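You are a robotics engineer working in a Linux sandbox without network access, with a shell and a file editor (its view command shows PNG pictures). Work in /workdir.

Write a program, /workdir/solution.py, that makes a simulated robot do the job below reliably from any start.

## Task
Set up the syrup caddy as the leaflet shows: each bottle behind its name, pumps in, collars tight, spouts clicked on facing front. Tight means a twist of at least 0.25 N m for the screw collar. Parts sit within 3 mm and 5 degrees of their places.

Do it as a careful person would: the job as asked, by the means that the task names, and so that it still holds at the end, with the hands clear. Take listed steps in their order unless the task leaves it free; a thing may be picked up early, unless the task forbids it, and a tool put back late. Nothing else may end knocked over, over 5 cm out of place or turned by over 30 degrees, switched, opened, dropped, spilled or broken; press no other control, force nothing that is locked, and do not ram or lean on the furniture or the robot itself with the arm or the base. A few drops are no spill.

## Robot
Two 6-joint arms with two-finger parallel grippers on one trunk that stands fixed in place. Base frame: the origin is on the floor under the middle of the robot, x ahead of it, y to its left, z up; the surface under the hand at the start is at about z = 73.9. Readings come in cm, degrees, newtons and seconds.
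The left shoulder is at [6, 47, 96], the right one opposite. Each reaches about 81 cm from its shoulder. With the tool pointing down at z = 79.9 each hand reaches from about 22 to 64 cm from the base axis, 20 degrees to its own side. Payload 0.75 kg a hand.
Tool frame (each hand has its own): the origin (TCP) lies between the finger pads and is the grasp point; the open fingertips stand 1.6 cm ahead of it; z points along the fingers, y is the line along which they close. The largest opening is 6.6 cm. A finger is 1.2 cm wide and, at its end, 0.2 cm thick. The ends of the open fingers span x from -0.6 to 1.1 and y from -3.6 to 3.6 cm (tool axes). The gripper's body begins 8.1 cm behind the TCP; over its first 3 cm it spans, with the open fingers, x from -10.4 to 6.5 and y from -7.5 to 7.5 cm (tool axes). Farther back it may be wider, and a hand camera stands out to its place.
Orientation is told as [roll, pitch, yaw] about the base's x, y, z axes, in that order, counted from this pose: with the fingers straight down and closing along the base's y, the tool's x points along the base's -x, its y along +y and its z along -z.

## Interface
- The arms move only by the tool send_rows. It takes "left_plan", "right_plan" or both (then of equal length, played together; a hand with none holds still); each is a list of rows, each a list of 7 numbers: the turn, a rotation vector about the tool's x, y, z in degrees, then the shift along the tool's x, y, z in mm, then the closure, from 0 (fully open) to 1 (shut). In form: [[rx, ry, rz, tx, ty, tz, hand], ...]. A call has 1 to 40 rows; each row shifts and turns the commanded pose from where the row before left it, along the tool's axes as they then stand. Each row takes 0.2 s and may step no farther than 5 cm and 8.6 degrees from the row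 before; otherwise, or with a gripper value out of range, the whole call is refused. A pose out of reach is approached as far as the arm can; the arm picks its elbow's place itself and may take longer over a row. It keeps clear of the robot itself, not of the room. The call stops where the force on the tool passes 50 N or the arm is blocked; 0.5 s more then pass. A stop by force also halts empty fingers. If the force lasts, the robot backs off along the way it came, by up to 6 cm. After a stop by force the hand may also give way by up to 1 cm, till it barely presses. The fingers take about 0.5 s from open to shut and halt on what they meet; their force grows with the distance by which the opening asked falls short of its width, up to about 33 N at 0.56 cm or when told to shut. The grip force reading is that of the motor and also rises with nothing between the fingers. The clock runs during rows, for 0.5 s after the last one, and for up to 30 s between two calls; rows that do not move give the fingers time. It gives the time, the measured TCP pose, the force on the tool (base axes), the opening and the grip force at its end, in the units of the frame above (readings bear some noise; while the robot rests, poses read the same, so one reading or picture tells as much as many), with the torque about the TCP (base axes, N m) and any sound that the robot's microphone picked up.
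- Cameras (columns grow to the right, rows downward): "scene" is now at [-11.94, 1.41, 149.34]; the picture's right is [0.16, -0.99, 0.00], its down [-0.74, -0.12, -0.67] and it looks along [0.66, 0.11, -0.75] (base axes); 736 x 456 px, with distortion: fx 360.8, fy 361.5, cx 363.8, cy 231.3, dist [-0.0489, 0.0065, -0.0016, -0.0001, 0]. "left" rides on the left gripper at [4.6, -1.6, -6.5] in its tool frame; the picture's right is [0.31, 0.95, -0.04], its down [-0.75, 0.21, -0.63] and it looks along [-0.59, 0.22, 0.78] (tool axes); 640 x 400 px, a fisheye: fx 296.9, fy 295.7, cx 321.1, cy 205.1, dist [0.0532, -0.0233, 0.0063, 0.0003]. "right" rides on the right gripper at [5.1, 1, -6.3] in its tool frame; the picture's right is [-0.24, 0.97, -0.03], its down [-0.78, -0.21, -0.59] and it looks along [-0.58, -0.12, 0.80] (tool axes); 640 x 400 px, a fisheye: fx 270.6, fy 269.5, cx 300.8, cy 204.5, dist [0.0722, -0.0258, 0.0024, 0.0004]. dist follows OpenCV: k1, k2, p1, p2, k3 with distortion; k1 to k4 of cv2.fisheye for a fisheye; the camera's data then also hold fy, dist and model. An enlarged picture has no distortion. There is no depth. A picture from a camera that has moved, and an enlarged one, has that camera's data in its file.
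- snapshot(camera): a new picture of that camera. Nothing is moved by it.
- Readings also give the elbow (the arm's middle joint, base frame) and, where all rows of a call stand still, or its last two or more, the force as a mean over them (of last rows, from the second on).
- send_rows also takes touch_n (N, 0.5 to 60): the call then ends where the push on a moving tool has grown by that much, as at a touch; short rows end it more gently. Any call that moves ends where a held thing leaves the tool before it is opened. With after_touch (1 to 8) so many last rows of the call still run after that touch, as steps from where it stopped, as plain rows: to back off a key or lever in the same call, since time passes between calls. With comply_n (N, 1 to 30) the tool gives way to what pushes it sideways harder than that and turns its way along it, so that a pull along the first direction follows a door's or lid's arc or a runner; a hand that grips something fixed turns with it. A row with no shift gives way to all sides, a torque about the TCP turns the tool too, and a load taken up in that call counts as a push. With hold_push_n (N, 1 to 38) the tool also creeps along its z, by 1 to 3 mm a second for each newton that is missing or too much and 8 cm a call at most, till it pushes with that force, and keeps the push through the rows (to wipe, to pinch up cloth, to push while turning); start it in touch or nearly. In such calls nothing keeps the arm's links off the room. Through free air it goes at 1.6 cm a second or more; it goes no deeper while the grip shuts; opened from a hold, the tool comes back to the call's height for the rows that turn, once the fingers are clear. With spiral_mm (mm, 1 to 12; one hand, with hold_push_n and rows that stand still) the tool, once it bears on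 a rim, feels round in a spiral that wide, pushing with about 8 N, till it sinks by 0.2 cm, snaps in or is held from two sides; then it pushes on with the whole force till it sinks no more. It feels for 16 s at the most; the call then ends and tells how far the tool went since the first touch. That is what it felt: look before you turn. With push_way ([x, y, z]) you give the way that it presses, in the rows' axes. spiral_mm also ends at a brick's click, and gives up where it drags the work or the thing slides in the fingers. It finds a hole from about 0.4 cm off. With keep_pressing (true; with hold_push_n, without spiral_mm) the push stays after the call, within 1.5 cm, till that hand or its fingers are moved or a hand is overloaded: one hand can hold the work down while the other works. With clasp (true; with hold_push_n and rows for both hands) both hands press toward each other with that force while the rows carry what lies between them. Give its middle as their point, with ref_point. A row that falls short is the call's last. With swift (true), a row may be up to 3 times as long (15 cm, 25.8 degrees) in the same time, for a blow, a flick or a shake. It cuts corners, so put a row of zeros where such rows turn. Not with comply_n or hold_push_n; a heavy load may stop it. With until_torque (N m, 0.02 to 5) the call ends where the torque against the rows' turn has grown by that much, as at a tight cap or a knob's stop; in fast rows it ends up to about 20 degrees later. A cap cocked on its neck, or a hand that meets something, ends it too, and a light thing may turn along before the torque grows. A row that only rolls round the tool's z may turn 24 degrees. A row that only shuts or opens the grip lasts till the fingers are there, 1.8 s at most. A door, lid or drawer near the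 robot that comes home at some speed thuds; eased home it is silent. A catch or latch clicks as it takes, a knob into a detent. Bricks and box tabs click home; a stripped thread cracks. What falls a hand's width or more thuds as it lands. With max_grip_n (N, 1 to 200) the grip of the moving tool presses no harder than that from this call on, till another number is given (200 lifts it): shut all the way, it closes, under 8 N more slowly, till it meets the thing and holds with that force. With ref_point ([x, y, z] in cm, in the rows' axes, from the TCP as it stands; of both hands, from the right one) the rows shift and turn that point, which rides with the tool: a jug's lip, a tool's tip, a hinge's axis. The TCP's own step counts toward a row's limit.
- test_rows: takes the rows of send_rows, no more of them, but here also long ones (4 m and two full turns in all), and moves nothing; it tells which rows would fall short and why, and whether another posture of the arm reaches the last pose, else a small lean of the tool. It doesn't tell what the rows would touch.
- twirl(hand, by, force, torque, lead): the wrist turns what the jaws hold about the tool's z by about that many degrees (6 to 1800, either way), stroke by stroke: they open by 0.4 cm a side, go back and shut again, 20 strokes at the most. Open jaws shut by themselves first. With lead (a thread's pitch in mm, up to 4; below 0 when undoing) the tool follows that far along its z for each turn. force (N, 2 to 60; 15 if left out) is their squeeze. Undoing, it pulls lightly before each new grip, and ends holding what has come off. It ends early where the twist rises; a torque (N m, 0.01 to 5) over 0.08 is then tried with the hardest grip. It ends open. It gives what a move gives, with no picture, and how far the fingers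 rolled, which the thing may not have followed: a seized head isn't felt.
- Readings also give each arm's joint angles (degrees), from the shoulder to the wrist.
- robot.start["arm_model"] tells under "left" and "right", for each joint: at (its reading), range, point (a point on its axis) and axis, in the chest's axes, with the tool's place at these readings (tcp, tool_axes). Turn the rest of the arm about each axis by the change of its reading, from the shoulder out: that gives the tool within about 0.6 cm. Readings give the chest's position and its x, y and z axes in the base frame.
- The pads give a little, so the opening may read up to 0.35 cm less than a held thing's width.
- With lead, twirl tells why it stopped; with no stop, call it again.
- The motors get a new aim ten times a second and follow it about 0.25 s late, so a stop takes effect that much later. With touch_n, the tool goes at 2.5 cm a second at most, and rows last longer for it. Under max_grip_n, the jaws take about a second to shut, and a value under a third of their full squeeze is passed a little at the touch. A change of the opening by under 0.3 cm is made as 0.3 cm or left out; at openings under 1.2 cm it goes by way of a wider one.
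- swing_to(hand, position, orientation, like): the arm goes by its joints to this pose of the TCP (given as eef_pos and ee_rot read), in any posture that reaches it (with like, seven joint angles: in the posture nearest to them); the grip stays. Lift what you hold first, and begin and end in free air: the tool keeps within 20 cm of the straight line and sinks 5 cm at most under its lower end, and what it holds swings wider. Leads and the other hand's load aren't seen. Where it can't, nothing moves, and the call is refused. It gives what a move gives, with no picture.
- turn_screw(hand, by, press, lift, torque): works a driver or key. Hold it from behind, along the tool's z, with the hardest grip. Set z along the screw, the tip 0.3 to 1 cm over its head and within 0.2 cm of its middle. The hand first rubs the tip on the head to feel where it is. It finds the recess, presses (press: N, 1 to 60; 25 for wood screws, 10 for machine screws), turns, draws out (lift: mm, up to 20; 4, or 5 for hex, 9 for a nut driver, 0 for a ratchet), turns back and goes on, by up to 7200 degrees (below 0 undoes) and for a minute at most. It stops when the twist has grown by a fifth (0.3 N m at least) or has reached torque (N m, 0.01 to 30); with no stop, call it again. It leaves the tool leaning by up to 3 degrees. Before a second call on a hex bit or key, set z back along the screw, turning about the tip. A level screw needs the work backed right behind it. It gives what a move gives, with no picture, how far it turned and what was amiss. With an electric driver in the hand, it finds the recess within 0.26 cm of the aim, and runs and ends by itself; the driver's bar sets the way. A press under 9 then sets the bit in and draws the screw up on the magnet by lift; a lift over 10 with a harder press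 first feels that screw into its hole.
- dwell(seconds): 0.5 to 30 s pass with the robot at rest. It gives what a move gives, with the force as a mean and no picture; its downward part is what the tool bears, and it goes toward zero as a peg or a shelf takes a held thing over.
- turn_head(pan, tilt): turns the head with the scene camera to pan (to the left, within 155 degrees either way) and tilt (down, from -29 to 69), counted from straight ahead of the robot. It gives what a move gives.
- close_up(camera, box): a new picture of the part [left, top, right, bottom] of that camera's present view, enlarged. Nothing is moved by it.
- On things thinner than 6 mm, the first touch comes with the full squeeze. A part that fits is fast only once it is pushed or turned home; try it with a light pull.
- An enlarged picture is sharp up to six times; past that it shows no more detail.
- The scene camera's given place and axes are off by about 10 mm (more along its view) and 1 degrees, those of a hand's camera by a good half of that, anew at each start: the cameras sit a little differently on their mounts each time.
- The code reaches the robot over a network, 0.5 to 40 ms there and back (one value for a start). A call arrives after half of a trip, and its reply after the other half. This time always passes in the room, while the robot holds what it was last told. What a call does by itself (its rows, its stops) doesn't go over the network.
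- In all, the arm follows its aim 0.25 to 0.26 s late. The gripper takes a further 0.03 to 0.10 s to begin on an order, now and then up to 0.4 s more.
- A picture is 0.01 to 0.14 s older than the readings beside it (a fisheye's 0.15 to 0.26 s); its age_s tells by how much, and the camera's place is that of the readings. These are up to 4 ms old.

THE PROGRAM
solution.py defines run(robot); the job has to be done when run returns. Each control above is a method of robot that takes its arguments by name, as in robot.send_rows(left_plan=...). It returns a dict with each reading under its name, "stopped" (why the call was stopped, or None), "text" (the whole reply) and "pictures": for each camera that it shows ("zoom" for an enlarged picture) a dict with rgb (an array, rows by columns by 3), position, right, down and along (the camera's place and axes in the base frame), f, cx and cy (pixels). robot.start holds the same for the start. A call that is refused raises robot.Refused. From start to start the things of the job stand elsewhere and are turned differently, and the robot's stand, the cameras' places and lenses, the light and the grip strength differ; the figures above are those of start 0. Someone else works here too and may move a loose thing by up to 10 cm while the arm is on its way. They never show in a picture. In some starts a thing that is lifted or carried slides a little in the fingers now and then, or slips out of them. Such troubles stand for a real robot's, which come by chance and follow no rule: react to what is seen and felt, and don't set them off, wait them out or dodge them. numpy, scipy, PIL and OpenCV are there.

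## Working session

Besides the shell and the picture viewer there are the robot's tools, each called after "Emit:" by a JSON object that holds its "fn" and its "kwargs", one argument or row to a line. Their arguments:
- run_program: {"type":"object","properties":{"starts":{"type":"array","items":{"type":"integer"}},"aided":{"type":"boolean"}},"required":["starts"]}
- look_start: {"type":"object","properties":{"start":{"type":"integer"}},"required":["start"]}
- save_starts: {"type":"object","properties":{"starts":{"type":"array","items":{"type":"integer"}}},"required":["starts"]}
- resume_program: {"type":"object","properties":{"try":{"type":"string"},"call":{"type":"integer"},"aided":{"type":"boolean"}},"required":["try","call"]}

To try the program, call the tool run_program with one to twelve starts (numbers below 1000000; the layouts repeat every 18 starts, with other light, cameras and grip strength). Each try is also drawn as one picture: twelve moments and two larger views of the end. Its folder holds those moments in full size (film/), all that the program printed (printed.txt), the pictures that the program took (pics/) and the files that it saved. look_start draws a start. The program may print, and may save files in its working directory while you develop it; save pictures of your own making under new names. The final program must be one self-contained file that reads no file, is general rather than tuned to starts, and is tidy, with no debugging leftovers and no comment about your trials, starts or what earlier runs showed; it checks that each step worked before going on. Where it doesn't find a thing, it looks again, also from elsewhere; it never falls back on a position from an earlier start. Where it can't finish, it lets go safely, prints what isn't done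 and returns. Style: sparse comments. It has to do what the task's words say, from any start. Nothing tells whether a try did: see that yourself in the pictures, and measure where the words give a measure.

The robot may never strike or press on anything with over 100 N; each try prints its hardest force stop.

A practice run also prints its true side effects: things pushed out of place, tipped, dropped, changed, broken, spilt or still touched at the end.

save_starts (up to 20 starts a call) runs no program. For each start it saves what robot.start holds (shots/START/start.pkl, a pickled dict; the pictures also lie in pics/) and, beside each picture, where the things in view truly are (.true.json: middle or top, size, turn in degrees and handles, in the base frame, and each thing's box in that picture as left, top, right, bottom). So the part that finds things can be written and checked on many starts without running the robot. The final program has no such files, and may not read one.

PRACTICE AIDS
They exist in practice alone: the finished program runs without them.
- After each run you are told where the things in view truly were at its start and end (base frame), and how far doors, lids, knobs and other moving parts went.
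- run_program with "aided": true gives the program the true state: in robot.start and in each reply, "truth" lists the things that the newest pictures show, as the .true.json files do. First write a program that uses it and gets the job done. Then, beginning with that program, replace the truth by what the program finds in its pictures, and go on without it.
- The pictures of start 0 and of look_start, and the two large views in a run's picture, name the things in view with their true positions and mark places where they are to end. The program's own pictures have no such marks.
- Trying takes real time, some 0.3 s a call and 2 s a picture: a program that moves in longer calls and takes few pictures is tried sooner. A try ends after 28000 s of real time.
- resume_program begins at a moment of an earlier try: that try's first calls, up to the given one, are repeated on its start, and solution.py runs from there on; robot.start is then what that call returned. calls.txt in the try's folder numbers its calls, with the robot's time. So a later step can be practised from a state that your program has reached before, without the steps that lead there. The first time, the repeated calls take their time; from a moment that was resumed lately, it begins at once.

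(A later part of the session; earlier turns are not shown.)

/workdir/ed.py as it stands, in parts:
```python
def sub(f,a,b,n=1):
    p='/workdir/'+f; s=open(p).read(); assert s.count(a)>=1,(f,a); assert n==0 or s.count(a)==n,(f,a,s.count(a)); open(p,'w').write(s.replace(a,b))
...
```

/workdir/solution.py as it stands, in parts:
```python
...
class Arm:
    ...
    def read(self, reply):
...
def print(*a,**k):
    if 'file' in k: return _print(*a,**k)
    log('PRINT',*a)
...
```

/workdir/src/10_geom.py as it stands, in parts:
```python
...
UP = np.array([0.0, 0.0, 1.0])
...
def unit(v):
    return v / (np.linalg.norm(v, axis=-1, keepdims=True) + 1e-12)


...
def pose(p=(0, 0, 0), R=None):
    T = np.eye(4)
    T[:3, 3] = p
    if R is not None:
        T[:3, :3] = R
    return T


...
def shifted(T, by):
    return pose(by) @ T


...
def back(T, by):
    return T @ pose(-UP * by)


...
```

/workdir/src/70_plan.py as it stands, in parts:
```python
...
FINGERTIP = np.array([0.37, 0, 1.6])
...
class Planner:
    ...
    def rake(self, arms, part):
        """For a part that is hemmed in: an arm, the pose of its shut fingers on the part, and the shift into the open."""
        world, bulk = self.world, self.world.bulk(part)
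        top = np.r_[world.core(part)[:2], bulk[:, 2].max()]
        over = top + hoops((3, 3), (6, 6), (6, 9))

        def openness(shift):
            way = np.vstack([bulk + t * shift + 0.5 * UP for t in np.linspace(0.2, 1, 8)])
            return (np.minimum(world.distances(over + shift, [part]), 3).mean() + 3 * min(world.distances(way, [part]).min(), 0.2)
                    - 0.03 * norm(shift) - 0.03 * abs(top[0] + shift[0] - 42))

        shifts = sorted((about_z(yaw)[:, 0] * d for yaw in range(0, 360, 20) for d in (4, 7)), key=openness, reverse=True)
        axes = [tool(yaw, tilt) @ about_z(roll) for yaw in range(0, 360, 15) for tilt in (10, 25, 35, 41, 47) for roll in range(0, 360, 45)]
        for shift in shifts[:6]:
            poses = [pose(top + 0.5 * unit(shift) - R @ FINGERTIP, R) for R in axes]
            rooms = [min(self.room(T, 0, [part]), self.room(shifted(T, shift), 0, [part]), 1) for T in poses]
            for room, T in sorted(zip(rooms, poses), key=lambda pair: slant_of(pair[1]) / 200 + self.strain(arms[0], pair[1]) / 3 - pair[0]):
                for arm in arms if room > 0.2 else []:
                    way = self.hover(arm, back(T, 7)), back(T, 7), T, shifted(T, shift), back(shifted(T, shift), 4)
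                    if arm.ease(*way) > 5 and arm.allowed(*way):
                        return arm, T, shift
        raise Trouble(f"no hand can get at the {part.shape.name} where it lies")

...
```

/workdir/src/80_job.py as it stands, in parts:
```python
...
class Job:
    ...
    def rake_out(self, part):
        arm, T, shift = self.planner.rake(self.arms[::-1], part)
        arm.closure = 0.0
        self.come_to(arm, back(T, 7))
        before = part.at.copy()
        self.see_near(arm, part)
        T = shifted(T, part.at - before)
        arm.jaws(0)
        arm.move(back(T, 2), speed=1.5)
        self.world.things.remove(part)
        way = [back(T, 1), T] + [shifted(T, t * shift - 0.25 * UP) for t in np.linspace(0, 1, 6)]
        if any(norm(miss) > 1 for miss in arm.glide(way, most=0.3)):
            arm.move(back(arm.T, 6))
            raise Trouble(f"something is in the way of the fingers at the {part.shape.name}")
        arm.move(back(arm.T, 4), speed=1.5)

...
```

```bash
cd /workdir && cat src/60_world.py src/40_arm.py
```

```text
@functools.lru_cache(maxsize=None)
def hand_points(gap):
    """Points that fill the gripper, in the tool's frame, and the room that each of them should have."""
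    layers = [(1.6, -0.1, 0.9, 0, 0.25), (0.8, -0.4, 1.0, 0.1, 0.6), (0, -0.7, 1.2, 0.15, 0.9),
              (-1.1, -1.1, 1.4, 0.25, 1.4), (-2.3, -2.1, 1.8, 0.4, 3.3), (-4, -2.1, 1.9, 0.5, 3.5), (-6, -2.8, 1.9, 0.7, 3.5)]
    finger = np.vstack([lattice([x0, gap / 2 + y0, z], [x1, gap / 2 + y1, z], 1.2) for z, x0, x1, y0, y1 in layers])
    points = np.vstack([finger, finger * [1, -1, 1], lattice([-2.5, -7.5, -11], [2, 7.5, -8.1], 2.3),
                        lattice([4, -3, -9], [6.7, 3, -5.2], 2), lattice([-10.8, -2.6, -12], [-4.5, 2.6, -8.1], 2.2),
                        hoops((4.5, -14), (4.5, -18), (5, -23))])
    return points, np.clip(0.3 + 0.18 * (1.6 - points[:, 2]), 0.3, 1.8)


class World:
    """Knows where the things on the table are, and finds them in the scene camera's pictures."""

    def __init__(self, eyes):
        self.eyes, self.things = eyes, []
        self.caddy = self.stand = None

    def core(self, thing):
        return apply(thing.T, thing.shape.core * self.eyes.size)

    def bulk(self, thing):
        return apply(thing.T, thing.shape.points * self.eyes.size)

    def toned(self, shot, colour, tone):
        """Where a colour, judged against the table's, is black (DARK), white (LIGHT), table or wood (TINT), or no table."""
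        pixels = shot.view.smooth[::6, ::6].reshape(-1, 3)
        table = np.median(pixels[np.argsort(pixels[:, 0] - pixels[:, 2])[:len(pixels) // 4]], 0)
        red, green, blue = np.moveaxis((colour + 5) / (table + 5), -1, 0)
        warmth = np.log(red / blue)
        if tone == DARK:
            return (red < 0.9) & (blue < 0.6) & (red - blue < 0.3)
        if tone == LIGHT:
            return (red > 1.25) & (green > 0.9) & (warmth > 0.15) & (warmth < 0.85)
        if tone == TINT:
            return (warmth < 0.2) | (warmth > 0.85)
        return (warmth > 0.18) | (green > 1.3 * blue)

    def distances(self, points, but=()):
        """How far each point lies from the nearest thing or the table."""
        size = self.eyes.size
        least = points[:, 2] - self.eyes.table
        for thing in self.things:
            local = apply(inv(thing.T), points) / size
            near = np.abs(local).max(1) < np.abs(thing.shape.points).max() + 4
            if thing not in but and near.any():
                found = [solid.distance(local[near]) * size for solid in thing.shape.solids]
                least[near] = np.min(found + [least[near]], 0)
        return least

    def free_table(self, without):
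        """A function that tells how far points lie inside the bare table, with some things thought away."""
        shot, table = self.eyes.scene(), self.eyes.table
        cells = lattice([20, -50, table], [70, 50, table], 0.5)
        bare = ~self.toned(shot, shot.colour(cells), ANY)
        for thing in without:
            local = inv(thing.T @ scaled(self.eyes.size))
            bare |= hidden(thing.shape.solids, apply(local, shot.T[:3, 3]), apply(local, cells), 0.8)
        bare = cv2.medianBlur(bare.reshape(101, 201).astype(np.uint8), 3)
        depth = 0.5 * (cv2.distanceTransform(bare, cv2.DIST_L2, 5) - cv2.distanceTransform(1 - bare, cv2.DIST_L2, 5))
        return lambda points: depth[tuple(np.rint(np.clip((points[:, :2] - [20, -50]) * 2, 0, [100, 200])).astype(int).T)]

    def floor(self, shape, at):
        """The height of what a thing would rest on at this place."""
        size = self.eyes.size
        if self.stand and np.abs(apply(inv(self.stand.T), at)[:2] / [10, 11]).max() < size:
            return self.stand.at[2] + TRAY_FLOOR * size
        return self.eyes.table + (0.4 if shape is BOTTLE else 0)

    def laid(self, shape, R, shot, uv):
        """The pose of a thing that rests with these axes and whose core shows at uv."""
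        size = self.eyes.size
        core = R @ shape.core * size
        if shape is PUMP and R[2, 2] > 0.9:
            level = self.stand.at[2] + RACK_TOP * size + core[2]
        else:
            height = core[2] - (shape.points @ R[2]).min() * size
            level = self.floor(shape, shot.on_level(uv, self.eyes.table + height)) + height
        return pose(shot.on_level(uv, level) - core, R)

    def patches(self, shot, shape):
        """The middles of patches of the shape's tone that no known thing accounts for."""
        view, size, eye = shot.view, self.eyes.size, shot.T[:3, 3]
        mask = cv2.medianBlur(self.toned(shot, view.smooth, shape.tone).astype(np.uint8), 5) * view.usable
        depth = cv2.distanceTransform(mask, cv2.DIST_L2, 5)
        per_cm = view.f[0] / apply(shot.back, shot.on_level(np.array([view.w, view.h]) / 2, self.eyes.table))[2]
        found = []
        while depth.max() > per_cm * {ANY: 2, DARK: 0.45, LIGHT: 0.3}[shape.tone]:
            v, u = np.unravel_index(depth.argmax(), depth.shape)
            radius, at = depth[v, u] / per_cm, shot.on_level(np.array([u, v]), self.eyes.table + 1.3)
            cv2.circle(depth, (int(u), int(v)), int(per_cm * max(1.3 * radius, shape.reach)), 0, -1)
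            backs = [(t, inv(t.T @ scaled(size))) for t in self.things if t is not self.stand]
            known = any(hidden(t.shape.solids, apply(B, eye), apply(B, [at]), 0.1)[0] for t, B in backs)
            if not known and 19 < at[0] < 88 and abs(at[1]) < 62 and (shape.tone == ANY or radius < 3):
                found.append(np.array([u, v], float))
        return found

    def identify(self, shape, rests, shot, uv, blur):
        """The best fit of the shape, in one of the ways to rest, to what shows at uv."""
        high, lean = (0.4, 0.12) if isinstance(shape, Part) else (4, 0.02)
        spread, fits = [shape.reach, shape.reach, high, lean, lean, 0.15], []
        for rest in rests:
            guesses = [self.laid(shape, R, shot, uv) for R in rest]
            fits.append(self.eyes.measure([Thing(shape, guesses[0])], [shot], spread,
                                          {0: 1.2 * shape.reach, 1: 1.2 * shape.reach, 5: 0.11},
                                          self.things, guesses=guesses, blur=blur, keep=2))
        return max(fits, key=lambda fit: fit.worth)

    def scan(self, shape, count, rests, wide, closer):
        """Takes in up to count new things of a shape that a picture shows; closer gives a picture of a point."""
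        fits = [self.identify(shape, rests, wide, uv, 2 + 0.3 * shape.reach) for uv in self.patches(wide, shape)]
        found = []
        for fit in sorted((f for f in fits if f.score > shape.sure and f.seen > 0.45), key=lambda f: -f.worth):
            thing = Thing(shape, fit.T)
            core = self.core(thing)
            taken = any(norm(self.core(t) - core) < 2.2 for t in self.things if t is not self.stand)
            ground = self.toned(wide, wide.colour(core + hoops((2.8, 0), (3.4, 0))), TINT)
            printed = shape.tone == DARK and core[0] > 55 and ground.mean() < 0.45
            if len(found) < count and not taken and not printed and self.confirm(thing, closer(core)):
                self.things.append(thing)
                found.append(thing)
        return found

    def confirm(self, thing, shot):
        """A black part has to fit better than the other kind, in every way that these rest."""
        shape, uv = thing.shape, shot.pixel(self.core(thing))
        if shape.tone == DARK:
            fits = {kind: self.identify(kind, [kind.upright] + kind.fallen, shot, uv, 4) for kind in (COLLAR, SPOUT)}
        else:
            fits = {shape: self.identify(shape, [[thing.T[:3, :3]]], shot, uv, 4)}
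        thing.T = fits[shape].T
        return fits[shape].score >= max(shape.sure, *(fit.score for fit in fits.values()))

    def hunt(self, shape, count, near):
        """Looks over the table, first near the given y, for more things of a shape."""
        eyes, found = self.eyes, []
        closer = functools.partial(eyes.scene, half=16 if isinstance(shape, Part) else 24)
        for x, y in itertools.product((56, 38), sorted((-32, -2, 28), key=lambda y: abs(y - near))):
            if len(found) < count:
                wide = eyes.scene(np.array([x, y, eyes.table]), 37)
                for rests in ([shape.upright], shape.fallen):
                    if rests and len(found) < count:
                        found += self.scan(shape, count - len(found), rests, wide, closer)
        return found

    def refresh(self, things):
        """Measures things anew and forgets those that are no longer there."""
        shots = []
        for thing in things:
            corners = self.bulk(thing)
            shot = next((s for s in shots if s.view.sees(s.pixel(corners)).all()), None)
            if shot is None:
                close = [t.at for t in things if norm(t.at - thing.at) < 22]
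                shot = self.eyes.scene((np.mean(close, 0) + corners.mean(0)) / 2 + 2 * UP, 23)
                shots.append(shot)
            fit = self.eyes.measure([thing], [shot], [1, 1, 0.05, 0.02, 0.02, 0.1], {0: 0.8, 1: 0.8}, self.things, keep=1)
            if fit.score > thing.shape.sure + 0.05 and fit.seen > 0.4:
                thing.T = fit.T
            elif fit.seen > 0.4:
                self.things.remove(thing)

    def syrup_colour(self, bottle):
        shot = self.eyes.scene(bottle.at, 16)
        T = bottle.T @ scaled(self.eyes.size)
        eye = apply(inv(T), shot.T[:3, 3])
        R = max(map(about_z, BOTTLE.turns), key=lambda R: eye @ R[:, 0])
        patch = np.vstack([lattice([2.5, -1.8, 1.5], [2.5, 1.8, 4.2], 0.5), lattice([2.5, -1.8, 7.8], [2.5, 1.8, 8.8], 0.3)])
        return np.median(shot.colour(apply(T, patch @ R.T)), 0)

    def name_colours(self):
        shot, T = self.eyes.scene(self.caddy.at, 19), self.caddy.T @ scaled(self.eyes.size)
        plate = lattice([-3.15, -2.4, 1.9], [-3.15, 2.4, 3.9], 0.15)
        return [np.median(shot.colour(apply(T, plate + [0, k * POCKET_PITCH, 0])), 0) for k in (-1, 0, 1)]
class Trouble(Exception):
    """A step has not worked."""


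def eased(length, speed):
    """The share of a way that is behind after each row, for a gentle start and stop."""
    for n in itertools.count(1):
        k = np.arange(n)
        steps = np.minimum(speed, np.minimum(0.6 * (k + 1) ** 1.5, 0.12 * (n - k) ** 2))
        if steps.sum() >= length:
            return np.cumsum(steps) / steps.sum()


class Chain:
    """The kinematics of one arm, from the model that the robot gives."""

    USED = [0, 1, 3, 4, 5, 6]

    def __init__(self, model, chest):
        self.at, self.limits = np.radians(model["at"])[self.USED], np.radians(model["range"])[self.USED]
        self.points = np.array(model["point"])[self.USED] + chest
        self.axes = unit(np.array(model["axis"])[self.USED])
        u, _, vt = np.linalg.svd(np.array(model["tool_axes"]).T)
        self.home = pose(np.array(model["tcp"]) + chest, u @ vt)
        self.shoulder = self.points[1]

    def frames(self, q):
        T, points, axes = np.eye(4), [], []
        for point, axis, angle in zip(self.points, self.axes, q - self.at):
            points.append(T[:3, :3] @ point + T[:3, 3])
            axes.append(T[:3, :3] @ axis)
            R = turn(axis * angle)
            T = T @ pose(point - R @ point, R)
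        return T @ self.home, np.array(points), np.array(axes)

    def forward(self, q):
        return self.frames(q)[0]

    def jacobian(self, q):
        T, points, axes = self.frames(q)
        return T, np.vstack([np.cross(axes, T[:3, 3] - points).T, axes.T])

    def weight_torques(self, q, load=0.0):
        """A rough reckoning of what the joints bear, in N m."""
        T, points, axes = self.frames(q)
        tip = T[:3, 3]
        masses = [(1, 0.8, (points[1] + 2 * points[2]) / 3), (2, 0.7, (points[2] + points[4]) / 2),
                  (4, 0.75, (points[4] + tip) / 2), (5, 0.1, apply(T, [-8, 0, -10])), (5, load, tip)]
        lever = sum(kg * (at - points) * (np.arange(6) <= last)[:, None] for last, kg, at in masses)
        return 0.0981 * (lever[:, 0] * axes[:, 1] - lever[:, 1] * axes[:, 0])

    def inverse(self, goal, q):
        """The joint angles near q that give the pose, or None."""
        q, scale = np.array(q, float), np.array([1, 1, 1, 20, 20, 20])
        for _ in range(40):
            T, J = self.jacobian(q)
            miss = np.r_[goal[:3, 3] - T[:3, 3], turn_of(goal[:3, :3] @ T[:3, :3].T)] * scale
            if np.abs(miss).max() < 1e-3:
                return q
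            J = J * scale[:, None]
            dq = np.linalg.solve(J.T @ J + 0.05 * np.eye(6), J.T @ miss)
            q += dq * min(1.0, 0.35 / np.abs(dq).max())
        return None

    def ease(self, q):
        """Degrees by which the posture keeps off the joints' ends, a straight elbow and a straight wrist."""
        ends = min((q - self.limits[:, 0]).min(), (self.limits[:, 1] - q).min())
        return min(ends - 6 * DEG, q[2] - 16 * DEG, q[4] - 12 * DEG) / DEG


class Arm:
    """Moves the true tool pose; cal holds joint offsets, the joints' flex and the camera's offset on its mount."""

    SAG = -np.array([0, 0.15, 0.14, 1.2, 0.7, 0]) * DEG
    FRICTION = np.array([0.15, 0.05, 0.4, 0.12, 0.15, 0.15]) * DEG
    LOAD_FRICTION = np.array([0, 0.095, 0, 0, 0, 0]) * DEG
    GIVE = np.array([0.2, 0.21, 0.21, 1.0, 0.41, 7.5]) * DEG
    FLEX = np.array([0, 0, 0, -0.2, -0.5, 0]) * DEG

    def __init__(self, robot, hand):
        self.robot, self.hand = robot, hand
        start = robot.start
        self.side = 1 if hand == "left" else -1
        self.chain = Chain(start["arm_model"][hand], np.array(start["chest position"]))
        self.cal = np.zeros(18)
        self.closure = self.load = 0.0
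        self.parked, self.heard = False, ""
        self.read(start)
        self.aim = self.q.copy()
        self.mount = inv(self.told) @ View(start["pictures"][hand]).T

    def read(self, reply):
        def get(name):
            return reply[self.hand + "_" + name]

        R = Rotation.from_euler("xyz", get("ee_rot"), degrees=True).as_matrix() @ DOWN_TOOL
        self.told = pose(get("eef_pos"), R)
        rough = np.radians(get("joint angles"))[Chain.USED]
        fine = self.chain.inverse(self.told, rough)
        self.q = rough if fine is None or np.abs(fine - rough).max() > DEG else fine
        self.gap, self.force, self.moment = get("finger_gap"), np.array(get("force")), np.array(get("moment"))
        self.heard += str(reply.get("heard") or "")
        return reply

    def bend(self, q, cal=None):
        cal = self.cal if cal is None else cal
        return cal[:6] + (self.FLEX + cal[6:12]) * self.chain.weight_torques(q, self.load)

    @property
    def T(self):
        return self.chain.forward(self.q + self.bend(self.q))

    def camera(self, q, cal):
        return self.chain.forward(q + self.bend(q, cal)) @ step(cal[12:]) @ self.mount

    def heading(self, point):
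        way = point - self.chain.shoulder
        return np.arctan2(way[1], way[0]) / DEG

    def solve(self, T, near=None):
        """The readings at which the tool truly has the pose T, or None."""
        if near is None:
            near = np.array([self.heading(apply(T, -20 * UP)) * DEG * self.chain.axes[0, 2], 0.2, 1.6, 0, 1.1, 0])
            now, _, axes = self.chain.frames(near)
            near[5] = wrap(yaw_of(T[:3, :3] @ now[:3, :3].T)) * DEG * np.sign(axes[5, 2])
        q = self.chain.inverse(T, near)
        if q is None:
            return None
        q = q - self.bend(q - self.bend(q))
        return q if self.chain.ease(q) > 0 else None

    def ease(self, *poses):
        """The least ease of the postures along a row of poses."""
        q, least = None, np.inf
        for T in poses:
            q = self.solve(T, q)
            if q is None:
                return -1.0
            least = min(least, self.chain.ease(q))
        return least

    def burden(self, T, load):
        """What the shoulder bears in a pose that is within reach, in N m."""
        return self.chain.weight_torques(self.solve(T), load)[1]

    def allowed(self, *poses):
        """Asks the robot whether the arm keeps clear of its body on the way through poses that are within reach."""
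        first, *later = [self.solve(T) for T in poses]
        frames = [self.chain.forward(q + self.lead(q)) for q in [*np.linspace(self.q, first, 7), *later]]
        moves = [inv(a) @ b for a, b in zip(frames, frames[1:])]
        rows = [np.r_[turn_of(move[:3, :3]) / DEG, 10 * move[:3, 3], 0].tolist() for move in moves]
        return "robot's body" not in self.robot.test_rows(**{self.hand + "_plan": rows})["text"]

    def lead(self, q, way=0):
        """How far the aim must lie off q to hold each joint (way 0) or to keep it moving (way 1 or -1)."""
        torque = self.chain.weight_torques(q, self.load)
        return self.SAG * torque + way * (self.FRICTION + self.LOAD_FRICTION * np.abs(torque))

    def swing(self, q):
        """Goes by the joints; afterwards the pose that the robot aims at is known again."""
        self.aim = q + self.lead(q)
        T = self.chain.forward(self.aim)
        angles = Rotation.from_matrix(T[:3, :3] @ DOWN_TOOL).as_euler("xyz", degrees=True)
        try:
            self.read(self.robot.swing_to(hand=self.hand, position=T[:3, 3].tolist(), orientation=angles.tolist(),
                                          like=np.insert(self.aim / DEG, 2, 0).tolist()))
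        except self.robot.Refused:
            self.aim = self.q + self.lead(self.q)

    def send(self, aims, rest=0, **options):
        rows, last = [], self.chain.forward(self.aim)
        for aim in aims:
            T = self.chain.forward(aim)
            move = inv(last) @ T
            spin = turn_of(move[:3, :3])
            n = int(max(norm(move[:3, 3]) / 4.8, norm(spin) / DEG / 8.4)) + 1
            rows += [[*spin / n / DEG, *turn(-spin * i / n) @ move[:3, 3] * 10 / n] for i in range(n)]
            last, self.aim, self.parked = T, aim, False
        rows = [[*map(float, row), float(self.closure)] for row in rows + [[0] * 6] * rest]
        for i in range(0, len(rows), 40):
            reply = self.read(self.robot.send_rows(**{self.hand + "_plan": rows[i:i + 40]}, **options))
            if reply["stopped"] or any("out of reach" in key for key in reply):
                self.swing(self.q)
                raise Trouble(f"the {self.hand} arm was stopped: {reply['stopped'] or 'out of reach'}")

    def follow(self, path, extra=0):
        """Leads each joint by its friction along the path, then takes the lead off so that nothing creeps."""
        aims, turned, way = [], self.q.copy(), np.zeros(6)
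        for q in path:
            moves = (np.abs(q - turned) > 0.06 * DEG) | ((q - turned) * way > 0)
            way, turned = np.where(moves, np.sign(q - turned), way), np.where(moves, q, turned)
            aims.append(q + self.lead(q, way) + extra)
        self.send(aims + aims[-1:] + [path[-1] + self.lead(path[-1], 0.4 * way) + extra])

    def effort(self, q, to):
        """The length in cm that a move of the joints counts for; the shoulder lifts slowly at a long reach."""
        heavy = max(self.chain.weight_torques(q, self.load)[1] - 8, 0)
        return max(0.5 * np.abs(to - q).max(), (0.5 + 0.4 * heavy) * (q - to)[1]) / DEG

    def plan(self, poses, speed):
        """Readings along straight lines through the poses, speed in cm a row."""
        a, path, marks = self.T, [self.q], [0.0]
        for b in poses:
            shift, spin = b[:3, 3] - a[:3, 3], turn_of(b[:3, :3] @ a[:3, :3].T)
            length = max(norm(shift), 0.5 * norm(spin) / DEG, 1e-3)
            n = int(length / 1.3) + 1
            for t in np.arange(1, n + 1) / n:
                q = self.solve(pose(a[:3, 3] + t * shift, turn(t * spin) @ a[:3, :3]), path[-1])
                if q is None:
                    raise Trouble(f"the {self.hand} arm cannot reach {b[:3, 3].round()}")
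                marks.append(marks[-1] + max(length / n, self.effort(path[-1], q)))
                path.append(q)
            a = b
        stops = eased(marks[-1], speed) * marks[-1]
        return np.transpose([np.interp(stops, marks, angles) for angles in np.transpose(path)])

    def move(self, *poses, speed=3.8):
        self.follow(self.plan(poses, speed))

    def glide(self, poses, most=0.8):
        """Goes slowly from pose to pose, making up for the lag of the step before; yields how far it is off each."""
        extra = np.zeros(6)
        for T in poses:
            path = self.plan([T], 0.7)
            self.follow(path, extra)
            extra = np.clip(extra + 0.8 * (path[-1] - self.q), -most * DEG, most * DEG)
            yield (self.T - T)[:3, 3]

    def travel(self, goal):
        """Turns all joints evenly to the goal, through free air."""
        q = self.solve(goal)
        if q is None:
            raise Trouble(f"the {self.hand} arm cannot reach {goal[:3, 3].round()}")
        length = max(norm(goal[:3, 3] - self.T[:3, 3]), 1.1 * self.effort(self.q, q))
        self.follow([self.q + t * (q - self.q) for t in eased(length, 3.8)])
        self.swing(q)

    def settle(self, goal, within, point=(0, 0, 0), tries=5):
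        """Works a point of the tool onto its goal, joint by joint, against their friction. Only in free air."""
        extra = np.zeros(6)
        for _ in range(tries):
            T = self.T
            at = apply(T, point)
            miss = np.r_[apply(goal, point) - at, turn_of(goal[:3, :3] @ T[:3, :3].T)]
            scale = 1 / np.array([within, within, 2 * within, *[0.5 * DEG + 0.1 * within] * 3])
            if norm((miss * scale)[:3]) < 1 and norm((miss * scale)[3:]) < 1:
                return
            J = self.chain.jacobian(self.q)[1]
            J[:3] += np.cross(J[3:].T, at - T[:3, 3]).T
            J, miss = J * scale[:, None], miss * scale

            def use(joints):
                dq = np.zeros(6)
                dq[joints] = np.linalg.lstsq(J[:, joints], miss, rcond=None)[0]
                return norm(J @ dq - miss) ** 2 + norm(J * 0.08 * DEG * (dq != 0)) ** 2, dq

            choices = [list(c) for n in range(1, 7) for c in itertools.combinations(range(6), n)]
            dq = min(map(use, choices), key=lambda c: c[0])[1]
            wanted, way = self.q + dq, np.sign(dq)
            aim = wanted + extra + self.lead(wanted, way)
            self.send([aim - 0.4 * dq, aim, aim, wanted + 0.5 * extra + self.lead(wanted, 0.4 * way)])
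            extra = np.clip(extra + 0.5 * (wanted - self.q), -0.4 * DEG, 0.4 * DEG)

    def press(self, q, newtons, point):
        """Bears straight down on a point from the posture q."""
        _, points, axes = self.chain.frames(q)
        aim = q + self.lead(q) - self.GIVE * newtons * np.cross(axes, point - points)[:, 2] / 100
        self.send([(self.aim + aim) / 2, aim], rest=1)

    def roll(self, degrees, **options):
        """Turns the wrist slowly, the way of a screw going in; tells whether it went all the way."""
        T, _, axes = self.chain.frames(self.q)
        way = np.eye(6)[5] * (axes[5] @ T[:3, 2]) * DEG
        try:
            self.send([self.aim + way * a for a in np.linspace(0, degrees, -(-degrees // 3) + 1)[1:]], **options)
        except Trouble:
            return False
        return True

    def jaws(self, gap):
        self.closure = float(np.clip(1 - gap / 6.6, 0, 1))
        self.send([], rest=1)
```

```bash
cd /workdir && cat sum.sh ex.sh ed.py; cat dev/main6.py; ls dev runs | head -80
```

```text
#!/bin/bash
for d in /workdir/runs/$1_start*; do echo "== ${d##*/}"; grep -E "PRINT|END|Trace|REFUSED|GAVE|UNDONE \['" $d/log.txt | sed -e 's/; the commanded.*//' -e 's/Traceback.*\(File.*File.*\)/\1/' | cut -c1-${2:-260} | uniq -f1 -c | sed "s#^ *1 ##;s#^ *##" | head -${3:-14}; python - $d/log.txt <<'P'
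import sys,re
for l in open(sys.argv[1]):
    if 'VERDICT' in l:
        parts=l.split('|'); out=[re.search(r'\[.*yaw \S+',l).group(0)]
        for p in parts:
            r=re.findall(r'(\w*)\((\S+) (\S+) z(\S+) y(\S+) t(\S+)\)',p)
            if r: out.append(f"{','.join(x[0] for x in r if x[0])} n{len(r)} d{max(max(abs(float(x[1])),abs(float(x[2]))) for x in r)} z{'/'.join(sorted(set(x[3] for x in r)))} y{max(abs(int(x[4])) for x in r)} t{max(int(x[5]) for x in r)}")
        print('V',' |'.join(out))
P
done
#!/bin/bash
awk -v a=$2 -v b=$3 '$1>=a && $1<=b' /workdir/runs/$1/log.txt | sed -e 's/ [0-9.]*s$//' -e "s/; the commanded pose.*//" | grep -vE "${5:-^$}" | cut -c1-${4:-230}; echo
def sub(f,a,b,n=1):
    p='/workdir/'+f; s=open(p).read(); assert s.count(a)>=1,(f,a); assert n==0 or s.count(a)==n,(f,a,s.count(a)); open(p,'w').write(s.replace(a,b))
def method(f,name,new):
    import re
    p='/workdir/'+f; s=open(p).read(); m=re.search(r'    def '+name+r'\(.*?(?=\n\n    def |\n\n    # |\n\n    @|\n\n\nclass |\n\n\ndef |\n*\Z)',s,re.S); assert m,name
    open(p,'w').write(s[:m.start()]+new.strip('\n')+s[m.end():])
def main(robot):
    job=restore('027','collar3'); job.persist(job.add_part,COLLAR,3,tries=2)
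dev:
arm0.py
base0.py
bench.py
caddy_p.py
exp1.py
finger_p.py
fit_parts.py
hooks.py
job1.py
job2.py
job3.py
kin0.py
load.py
main1.py
main2.py
main3.py
main4.py
main5.py
main6.py
meas.pkl
obs.pkl
obs2.pkl
offline.py
ov.py
parts_p.py
peek.py
s1.py
slips.py
viz.py

runs:
002_start0
003_start0
005_start0
005_start1
005_start2
005_start3
006_start0
006_start2
007_start4
007_start5
007_start7
007_start9
008_start0
008_start4
009_start0
009_start1
010_start0
011_start0
012_start1
013_start0
013_start1
013_start4
014_start4
015_start1
015_start2
015_start3
015_start4
015_start5
015_start6
015_start7
015_start8
017_start5
018_start6
019_start6
020_start10
020_start11
020_start12
020_start13
020_start14
020_start15
020_start16
020_start17
020_start9
021_start15
022_start15
022_start16
022_start17
023_start101
```

```bash
cd /workdir && cat src/35_shapes.py | sed -n 1,163p
```

```text
# Shapes in cm at their nominal size. The caddy's and the stand's x points away from their front.
POCKET_PITCH, POCKET_FLOOR, POCKET_RIM = 7.82, 0.96, 4.96
NECK_TOP, STEM_TOP, NIB_TOP, TUBE_END = 11.6, 2.2, 3.5, -9.8
TRAY_FLOOR, RACK_TOP, THREAD_TRAVEL = 0.8, 11.2, 0.77


def level_frame(x0, x1, y0, y1, z, counts, kind=ANY, weight=1.0):
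    return frame([[x0, y0, z], [x0, y1, z], [x1, y1, z], [x1, y0, z]], counts, kind, weight)


def upright_frame(x, y0, y1, z0, z1, counts, kind):
    return frame([[x, y0, z0], [x, y1, z0], [x, y1, z1], [x, y0, z1]], counts, kind)


def lattice(low, high, pitch):
    return np.array(list(itertools.product(*[np.linspace(a, b, int(np.ceil((b - a) / pitch)) + 1)
                                             for a, b in zip(low, high)])))


def hoops(*sizes):
    return np.vstack([ring(r, z, 12)[:, :3] for r, z in sizes])


def resting(pitch, roll=0, yaws=range(0, 360, 15)):
    return [about_z(yaw) @ turn([0, pitch * DEG, 0]) @ turn([roll * DEG, 0, 0]) for yaw in yaws]


class Shape:
    """solids and points give the bulk; core lies within reach of a patch of the given tone;
    upright and fallen list the ways in which the thing rests; sure is the score at which it counts as found."""

    fallen, sure = [], 0.5

    def edges(self, eye):
        return self.rows


class Part(Shape):
    """Gripped at its core, which then lies at pad in the tool's frame, with the tool at best slant degrees off
    its axis; facing is the least share of its x that has to point to the hand camera's side.
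    It goes on from rise above its seat, a height over the bottle's foot."""

    pad, weight, facing = np.array([0.3, 0, 1.1]), 0.0, -1.0
    turns = range(0, 360, 20)


class Finger(Shape):
    solids = [Hull([[0.86, 0, 1.6], [0.86, 0.22, 1.6], [-0.12, 0, 1.6], [-0.12, 0.22, 1.6], [-3.2, 0.8, -7],
                    [1.1, 0.8, -7], [1.9, 2.4, -3.5], [-1.9, 2.4, -3.5], [1.9, 2.4, -7]]),
              box([-2.1, 1.7, -8], [1.8, 3.5, -2.2])]
    rows = np.vstack([line([0.86, 0, 1.6], [-0.12, 0, 1.6], 8, [0, -0.3, 1], DARK),
                      line([-0.12, 0, 1.6], [-2.11, 0.54, -4], 16, [-1, 0, 0], DARK),
                      line([0.86, 0.22, 1.6], [1.55, 1.68, -1.8], 16, [0.5, 1, 0], DARK)])


class Caddy(Shape):
    name, tone, core, reach = "caddy", ANY, UP * 2.5, 7
    upright = resting(0, yaws=range(-45, 46, 15))
    points = lattice([-4.55, -12.1, 0], [4.55, 12.1, 0], 1.5)

    def __init__(self):
        self.solids = [box([-4.55, -12.1, 0], [4.55, 12.1, 0.87])]
        rows = [level_frame(-4.55, 4.55, -12.1, 12.1, z, (12, 30), ANY, w) for z, w in ((0, 0.3), (0.87, 0.6))]
        for y in (-POCKET_PITCH, 0, POCKET_PITCH):
            self.solids.append(box([-3.11, y - 3.11, 0], [3.11, y + 3.11, POCKET_RIM]))
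            rows += [level_frame(-a, a, y - a, y + a, POCKET_RIM, (8, 8), kind, 0.6)
                     for a, kind in ((3.11, LIGHT), (2.875, DARK))]
            rows += [line([i, y + j, 0.87], [i, y + j, POCKET_RIM], 4, weight=0.3)
                     for i in (-3.11, 3.11) for j in (-3.11, 3.11)]
            rows.append(upright_frame(-3.15, y - 2.7, y + 2.7, 1.6, 4.18, (5, 9), TINT))
        self.rows = np.vstack(rows)


class Stand(Shape):
    name, tone, core, reach = "stand", ANY, UP * 0.8, 7
    upright = resting(0, yaws=range(-45, 46, 15))
    points = lattice([-10, -11, 0], [10, 11, 0], 22)
    solids = ([box([-10, -11, 0], [10, 11, TRAY_FLOOR - 0.1]), box([5, -9.5, 8.85], [8.2, 9.5, RACK_TOP - 0.15])]
              + [box([5.7, y - 1, 0], [7.5, y + 1, 9]) for y in (-8, 8)])
    rows = np.vstack([level_frame(-10, 10, -11, 11, z, (20, 20)) for z in (0, 1.1)]
                     + [level_frame(5, 8.2, -9.5, 9.5, z, (4, 20)) for z in (8.85, RACK_TOP)]
                     + [line([x, y, 1], [x, y, 8.85], 6) for x in (5.7, 7.5) for y in (-9, -7, 7, 9)])


class Bottle(Part):
    name, tone, core, reach = "bottle", LIGHT, UP * 10.75, 2
    width, opening, slant, most_slant, seat, rise, weight = 2.35, 4.5, 25, 45, 0.0, 4.4, 0.3
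    turns = range(0, 360, 90)
    upright, fallen = resting(0, yaws=range(0, 90, 15)), [resting(90)]
    solids = [Hull([[i * x, j * y, z] for i in (-1, 1) for j in (-1, 1) for x, y in ((2.5, 2.15), (2.15, 2.5))
                    for z in (0.2, 8.9)]), Drum(1.2, 8, NECK_TOP)]
    points = np.vstack([lattice([-2.45, -2.45, 0], [2.45, 2.45, 9], 2), hoops((1.35, NECK_TOP))])

    def edges(self, eye):
        rows = [rim(1.35, NECK_TOP, 1, eye, 24, LIGHT), ring(0.85, NECK_TOP, 24, DARK),
                rod([0, 0, 10.4], [0, 0, 11.3], 1.33, eye, 3, LIGHT, 0.5), ring(1.25, 10.03, 24, LIGHT, 0.7, 1, eye)]
        for R in map(about_z, self.turns):
            x, y, z = eye @ R
            face = []
            if x > 2.5 + 0.2 * norm(eye):
                face.append(upright_frame(2.5, -2.12, 2.12, 4.66, 7.47, (5, 8), LIGHT))
            if (x > 2.5) != (z < 0):
                face.append(line([2.44, -2.2, 0.08], [2.44, 2.2, 0.08], 6, weight=0.5))
            if (x > 2.5) != (z > 9.1):
                face.append(line([2.44, -2.2, 9.1], [2.44, 2.2, 9.1], 7))
            if (x > 2.5) != (y > 2.5):
                corner = rod([2.15, 2.15, 0.3], [2.15, 2.15, 8.8], 0.35, eye @ R, 12)
                face.append(corner[corner[:, 6] + corner[:, 7] > 0])
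            rows += [edge(*(f[:, k:k + 3] @ R.T for k in (0, 3, 6)), f[:, 9], f[:, 10]) for f in face]
        return np.vstack(rows)


class Pump(Part):
    name, tone, core, reach = "pump", LIGHT, UP * 1.1, 2
    width, opening, slant, most_slant, seat, rise = 1.24, 3.2, 25, 65, 11.8, 10.1
    upright, fallen = [np.eye(3)], [resting(84)]
    solids = [Drum(1.2, 0, 0.25), Drum(0.7, -2.3, STEM_TOP), Drum(0.4, 0, 3.3), Drum(0.24, -9.4, 0)]
    points = hoops((1.2, 0), (0.3, NIB_TOP), (0.75, -2.3), (0.25, -5), (0.25, -7.5), (0.2, TUBE_END))

    def edges(self, eye):
        kind = LIGHT if norm(eye) > 20 else ANY  # a hand nearby shades it
        return np.vstack([ring(1.2, 0.25, 28, kind), rim(1.2, 0.05, -1, eye, 28, kind, 0.7),
                          rod(UP * 0.6, UP * STEM_TOP, 0.7, eye, 7, kind), rim(0.5, 2.48, 1, eye, 16, kind, 0.7),
                          rod(UP * 2.6, UP * 3.2, 0.4, eye, 4, kind), rim(0.28, NIB_TOP, 1, eye, 12, kind),
                          rod(UP * -2.3, UP * -0.3, 0.75, eye, 6, kind), rod(UP * -9.3, UP * -3.5, 0.245, eye, 14, ANY, 0.7),
                          rim(0.13, TUBE_END, -1, eye, 8, ANY, 0.7)])


class Collar(Part):
    name, tone, core, reach = "collar", DARK, UP * 0.95, 1.6
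    width, opening, slant, most_slant, seat, rise = 3.36, 5.0, 12, 35, 11.17, 4.1
    upright, fallen = [np.eye(3)], [resting(180, yaws=[0]), resting(90)]
    solids = [Drum(1.71, 0, 1.69)]
    points = hoops((1.75, 0), (1.75, 1.69))

    def edges(self, eye):
        rows = [rim(1.71, 1.69, 1, eye, 36, DARK), rim(1.76, 0, -1, eye, 36, DARK, 0.7), ring(0.76, 1.69, 20),
                ring(1.42, 0, 20), rod(UP * 0.1, UP * 1.6, 1.75, eye, 5, DARK, 0.7)]
        if not 0 < eye[2] < 1.69:
            rows.append(ring(1.71, 1.69 * (eye[2] > 0), 36, ANY, 0.5, 1, eye))
        return np.vstack(rows)


class Spout(Part):
    name, tone, core, reach = "spout", DARK, UP * 1.9, 1.2
    width, opening, slant, most_slant, seat, rise = 2.65, 4.3, 0, 12, 14.08, 1.3
    turns, sure, facing = [0], 0.42, 0.73
    upright = resting(0)
    fallen = [resting(20), resting(180)] + [resting(15, roll) for roll in (-90, -66, 66, 90)]
    solids = [Drum(1.4, 1.32, 2.45), Drum(1.21, 1.32, 2.62), Drum(0.82, 0, 1.4), box([0, -0.25, 1.75], [3.9, 0.25, 2.2])]
    points = np.vstack([hoops((0.82, 0), (1.4, 1.32), (1.4, 2.45), (1.2, 2.62)),
                        lattice([1.5, -0.3, 1.7], [3.8, 0.3, 2.3], 0.6), lattice([4.2, -0.3, 1.15], [4.2, 0.3, 1.15], 1)])

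    def edges(self, eye):
        bend, mouth = np.array([3.65, 0, 1.96]), np.array([4.03, 0, 1.38])
        return np.vstack([rim(1.4, 2.45, 1, eye, 32, DARK), rod(UP * 1.32, UP * 2.45, 1.4, eye, 4, DARK),
                          rim(1.4, 1.32, -1, eye, 32, DARK, 0.5), ring(1.21, 2.62, 24, ANY, 0.4),
                          rod(UP * 0, UP * 1.2, 0.82, eye, 4, DARK), rim(0.82, 0, -1, eye, 16, DARK, 0.7),
                          ring(0.43, 0, 12, DARK, 0.5), rod([1.5, 0, 2.03], bend, 0.36, eye, 10, DARK),
                          dome(mouth, 0.38, eye, 10, DARK, 0.7, unit(mouth - bend))])


FINGER, CADDY, STAND, BOTTLE, PUMP, COLLAR, SPOUT = Finger(), Caddy(), Stand(), Bottle(), Pump(), Collar(), Spout()
```

```bash
cd /workdir && cat dev/hooks.py; ls runs | tail -20; du -sh runs
```

```text
import sys, pickle, time, traceback, os, glob, json
exec(open('/workdir/dev/viz.py').read())
np.set_printoptions(precision=2,suppress=True,linewidth=220)
LOG=[None]
def log(*a):
    if LOG[0] is None: LOG[0]=open('log.txt','w',buffering=1)
    print(' '.join(' '.join(map(str,[PX.n]+[round(float(x),2) if isinstance(x,(float,np.floating)) else x for x in a])).replace('syrup ','').replace('[ ','[').split()),file=LOG[0])
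class Proxy:
    time=0; n=0; truth=[]; last=None; echo=False
    def bind(s,r): s.r=r; s.start=r.start; s.Refused=r.Refused; s.truth=r.start.get('truth',[])
    def __getattr__(s,name):
        f=getattr(s.r,name)
        def call(**k):
            s.n+=1
            try: r=f(**k)
            except s.Refused as e: log('REFUSED',name,e); raise
            s.truth=r.get('truth',s.truth); s.last=r; s.time=r.get('time_s',s.time)
            odd={a:b for a,b in r.items() if not a.startswith(('left_','right_','chest','head pan','left joints allow','right joints allow','stopped in','stops so far','every row')) and a not in('truth','text','pictures','time_s') and b is not None}
            if odd and name not in('snapshot','close_up'): log(name,odd)
            return r
        return call
PX=Proxy()
NAMES={'Caddy':'caddy','Stand':'stand','Bottle':'bottle','Pump':'syrup pump','Collar':'collar','Spout':'spout'}
def true_pose(t):
    n=t['name']; s=max(t['size'])/{'caddy':24.2,'stand':22,'bottle':11.6,'pump':13.3,'collar':3.5,'spout':5.8}[n.split()[-1]]
    T=pose([*t['centre'][:2],t['foot_top_z'][0]],about_z(t['yaw']))
    if 'spout' in n: T=T@pose(R=about_z(-90))@pose([-1.5*s,0,0])
    if n.endswith('pump'): T=T@pose([0,0,9.8*s])
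    if 'caddy' in n or 'stand' in n: T=T@pose(R=about_z(90))
    return T
def show(T): return f'{T[:3,3]} yaw {yaw_of(T):.1f} lean {lean_of(T):.1f}'
def vs(thing,T=None):
    T=thing.T if T is None else T
    c=[t for t in things(PX.truth,NAMES.get(type(thing.shape).__name__,'?')) if 'size' in t]
    if not c: return show(T)
    t=min(c,key=lambda t:norm(true_pose(t)[:3,3]-T[:3,3])); U=true_pose(t)
    return show(T)+f' | true {U[:3,3]} yaw {yaw_of(U):.0f} tilt {t["tilt"]}'
_shot=Shot.__init__
def shot_init(s,*a,**k): _shot(s,*a,**k); s.n=PX.n
Shot.__init__=shot_init
_measure=Eyes.measure
KEEP=[]; QUIET=[0]; BENCH=[]
def measure(self,ths,shots,*a,**k):
    t0=time.process_time(); f=_measure(self,ths,shots,*a,**k)
    if not QUIET[0] and PX.truth: BENCH.append(dumps((sys._getframe(1).f_code.co_name,self.size,ths,shots,a,k,[t for t in things(PX.truth,NAMES.get(type(ths[0].shape).__name__,'?')) if 'size' in t])))
    if not QUIET[0]: log('  see',sys._getframe(1).f_code.co_name,ths[0].shape.name,len(ths),[s.n for s in shots],f'sc {f.score:.2f} seen {f.seen:.2f} x',f.x[:3],(f.x[3:]/DEG).round(1),vs(ths[0],f.T),f'{time.process_time()-t0:.1f}s')
    for s in shots if not QUIET[0] else []:
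        S=[(s.view,t.shape,s.back@f.move@t.T@scaled(self.size),1) for t in ths]+[(s.view,FINGER,s.back@F,0) for F in s.fingers]
        S+=[(s.view,t.shape,s.back@t.T@scaled(self.size),0) for t in k.get('screens',()) if t not in ths]
        KEEP.append((s.n,[(type(q[1]).__name__,q[2],q[3]) for q in S]))
    return f
Eyes.measure=measure
def traced(cls,name,quiet=False,after=None,before=None):
    f=getattr(cls,name)
    @functools.wraps(f)
    def g(self,*a,**k):
        t0=time.process_time()
        if before: log(name.upper(),*before(self,*a))
        QUIET[0]+=quiet
        try: r=f(self,*a,**k)
        finally: QUIET[0]-=quiet
        if after: log(' ',name,*after(self,r,*a),f'{time.process_time()-t0:.1f}s')
        return r
    setattr(cls,name,g)
def keep_thing(w,t,shot): KEEP.append((shot.n,[(type(t.shape).__name__,shot.back@t.T@scaled(w.eyes.size),1)])); return shot.n
traced(World,'scan',True,lambda s,r,shape,n,rests,wide,c:[shape.name,len(r),'of',n,'rests',len(rests),'pic',wide.n])
traced(World,'confirm',True,lambda s,r,t,shot:[t.shape.name,r,vs(t),keep_thing(s,t,shot)])
traced(World,'refresh',True,lambda s,r,ts:[len(ts),'lost',[(t.shape.name,t.at) for t in ts if t not in s.things]])
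_locate=Eyes.locate
def locate(self,part,shot,spread,reach,screens,*a,**k):
    QUIET[0]+=1
    try: f=_locate(self,part,shot,spread,reach,screens,*a,**k)
    finally: QUIET[0]-=1
    if not QUIET[0]:
        log('  see',sys._getframe(1).f_code.co_name,part.shape.name,1,[shot.n],f'sc {f.score:.2f} seen {f.seen:.2f} x',f.x[:3],(f.x[3:]/DEG).round(1),vs(part,f.T))
        KEEP.append((shot.n,[(type(part.shape).__name__,shot.back@f.T@scaled(self.size),1)]+[('Finger',shot.back@F,0) for F in shot.fingers]))
        if PX.truth: BENCH.append(dumps((sys._getframe(1).f_code.co_name,self.size,[part],[shot],(spread,reach,screens,*a),k,[t for t in things(PX.truth,NAMES.get(type(part.shape).__name__,'?')) if 'size' in t])))
    return f
Eyes.locate=locate
traced(World,'syrup_colour',after=lambda s,r,b:[r]); traced(World,'name_colours',after=lambda s,r:r)
traced(Planner,'choose',after=lambda s,r,arms,part,*a:[r[0]]+([r[1].hand,'slant',slant_of(r[2]),'pick',slant_of(part.T@r[2]),'place',slant_of(r[3]@r[2]),show(r[3])] if r[1] else []))
traced(Planner,'route',after=lambda s,r,*a:[len(r),[T[:3,3].round().astype(int).tolist() for T in r[::4]]])
traced(Planner,'rake',after=lambda s,r,*a:[r[0].hand,r[1][:3,3],r[1][:3,2],r[1][:3,1],r[2],s.room(r[1],0,[a[1]])])
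traced(Planner,'drag',after=lambda s,r:[show(T) for T in (r[len(r)//2],r[-1])])
traced(Eyes,'calibrate',after=lambda s,r:[s.size,s.table,show(r)])
traced(Arm,'jaws',after=lambda s,r,g:[g,s.gap])
traced(Arm,'press',after=lambda s,r,q,n,p:[n,s.force,s.moment,s.T[:3,3]])
traced(Arm,'settle',after=lambda s,r,g,*a:[(s.T-g)[:3,3]])
traced(Job,'lower',after=lambda s,r,end,*a:[r,(s.held.arm.T@s.held.grip-end)[:3,3],s.held.arm.force])
traced(Job,'wring',after=lambda s,r,k:[r,s.thread_left(k),'caddy',[t['yaw']+90 for t in PX.truth if 'caddy' in t['name']]])
traced(Arm,'roll',after=lambda s,r,d:[d,r,s.q[5]/DEG,-s.moment@s.told[:3,2],s.force[2],s.T[2,3]])
traced(Job,'add_part',before=lambda s,sh,n:[sh.name,n,'t',PX.time])
for n_ in('fetch_caddy','sight_caddy','take','put_on','set_down','tighten','face_front','search_by_hand'): traced(Job,n_,before=lambda s,*a:[x for x in a if isinstance(x,int)])
_glide=Arm.glide
def glide(s,poses,**k):
    out=[]
    try:
        for m in _glide(s,poses,**k): out.append((m*100).round().astype(int).tolist()); yield m
    finally: log('  glide',str(out).replace(',',''))
Arm.glide=glide
_print=print
def print(*a,**k):
    if 'file' in k: return _print(*a,**k)
    log('PRINT',*a)
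def verdict(job):
    job.eyes.scene(); T=[t for t in PX.truth if 'centre' in t]; C=true_pose(things(T,'caddy')[0]); s=max(things(T,'caddy')[0]['size'])/24.2; out=[]
    for n in('bottle','syrup pump','collar','spout'):
        row=[]
        for t in sorted(things(T,n),key=lambda t:t['centre'][1]):
            U=inv(C)@true_pose(t); p=U[:3,3]; row.append(f"{t['name'][:4] if n=='bottle' else ''}({p[0]:.1f} {wrap(p[1],7.82*s):.1f} z{p[2]/s:.2f} y{wrap(yaw_of(U)+180,{'bottle':90,'spout':360}.get(n,1e-3)):.0f} t{t['tilt']})")
        out.append(n[-6:]+' '+' '.join(row))
    log('VERDICT',show(C),' | '.join(out))
def named():
    g={k:v for k,v in globals().items() if isinstance(v,Shape) or (isinstance(v,type) and v.__module__==Shape.__module__)}; g['PX']=PX; return g
View.__getstate__=lambda v:{k:x for k,x in v.__dict__.items() if k not in('rgb','smooth','fields','usable')}
def dumps(x):
    import io
    ids={id(v):k for k,v in named().items()}
    class P(pickle.Pickler):
        def persistent_id(s,o): return ids.get(id(o))
    f=io.BytesIO(); P(f).dump(x); return f.getvalue()
def loads(b):
    import io
    N=named()
    class U(pickle.Unpickler):
        def persistent_load(s,k): return N[k]
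    return U(io.BytesIO(b)).load()
def checkpoint(job,name):
    open(f'ck_{name}.pkl','wb').write(dumps((job,PX.n,PX.last['time_s'] if 'time_s' in PX.last else None,PX.start0)))
    log('CHECKPOINT',name)
def restore(run,name):
    class U(pickle.Unpickler):
        def persistent_load(s,k): return named()[k]
    st=os.getcwd().split('_start')[-1].split('_')[0]
    job,PX.n,t,PX.start0=U(open(glob.glob(f'/workdir/runs/{run}_start{st}/ck_{name}.pkl')[0],'rb')).load(); PX.start=PX.start0
    return job
def run(robot):
    PX.bind(robot); PX.start0={k:v for k,v in robot.start.items() if k!='pictures'}
    t0=time.time()
    try: main(PX)
    except Exception: log(traceback.format_exc())
    pickle.dump(KEEP,open('fits.pkl','wb')); pickle.dump(BENCH,open('bench.pkl','wb'))
    log('END real',time.time()-t0,'cpu',time.process_time())
023_start107
023_start108
023_start109
024_start108
025_start103
026_start0
027_start110
027_start111
027_start112
027_start113
027_start114
027_start115
027_start116
027_start117
027_start118
027_start119
027_start120
027_start121
028_start110
029_start110
4.2G	runs
```

```bash
cd /workdir && cat > t.py <<'E'
from ed import *
sub('src/70_plan.py',"pose(top + 0.5 * unit(shift) - R @ FINGERTIP, R)","pose(top - 0.3 * unit(shift) - R @ FINGERTIP, R)")
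sub('src/80_job.py',"way = [back(T, 1), T] + [shifted(T, t * shift - 0.25 * UP) for t in np.linspace(0, 1, 6)]","way = [back(T, 1), T] + [shifted(T, t * shift - 0.35 * UP) for t in np.linspace(0, 1, 8) ** 1.5]")
E
python t.py
cat > fin.sh <<'E'
#!/bin/bash
cd /workdir; python - <<'P'
import glob
s="\n\n\n".join(open(f).read().strip("\n") for f in sorted(glob.glob('src/[1-9]*.py')))+"\n"
open('solution.py','w').write(s); exec(compile(s,'solution.py','exec')); print(len(s.splitlines()),'lines')
P
E
chmod +x fin.sh; ./fin.sh; ls runs/027_start111 | head -40; head -30 src/10_geom.py
```

```text
2055 lines
bench.pkl
calls.txt
ck_bottle1.pkl
ck_bottle2.pkl
ck_bottle3.pkl
ck_collar1.pkl
ck_collar2.pkl
ck_collar3.pkl
ck_end.pkl
ck_pump1.pkl
ck_pump2.pkl
ck_pump3.pkl
ck_spout1.pkl
ck_spout2.pkl
ck_spout3.pkl
film
film.png
fits.pkl
log.txt
pics
printed.txt
solution.py
import functools
import itertools

import cv2
import numpy as np
from scipy.optimize import least_squares
from scipy.spatial import ConvexHull
from scipy.spatial.transform import Rotation

DEG = np.pi / 180
UP = np.array([0.0, 0.0, 1.0])
DOWN_TOOL = np.diag([-1.0, 1.0, -1.0])


def turn(v):
    return cv2.Rodrigues(np.array(v, float))[0]


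def turn_of(R):
    return Rotation.from_matrix(R).as_rotvec()


def about_z(degrees):
    return turn(UP * degrees * DEG)


def unit(v):
    return v / (np.linalg.norm(v, axis=-1, keepdims=True) + 1e-12)
```

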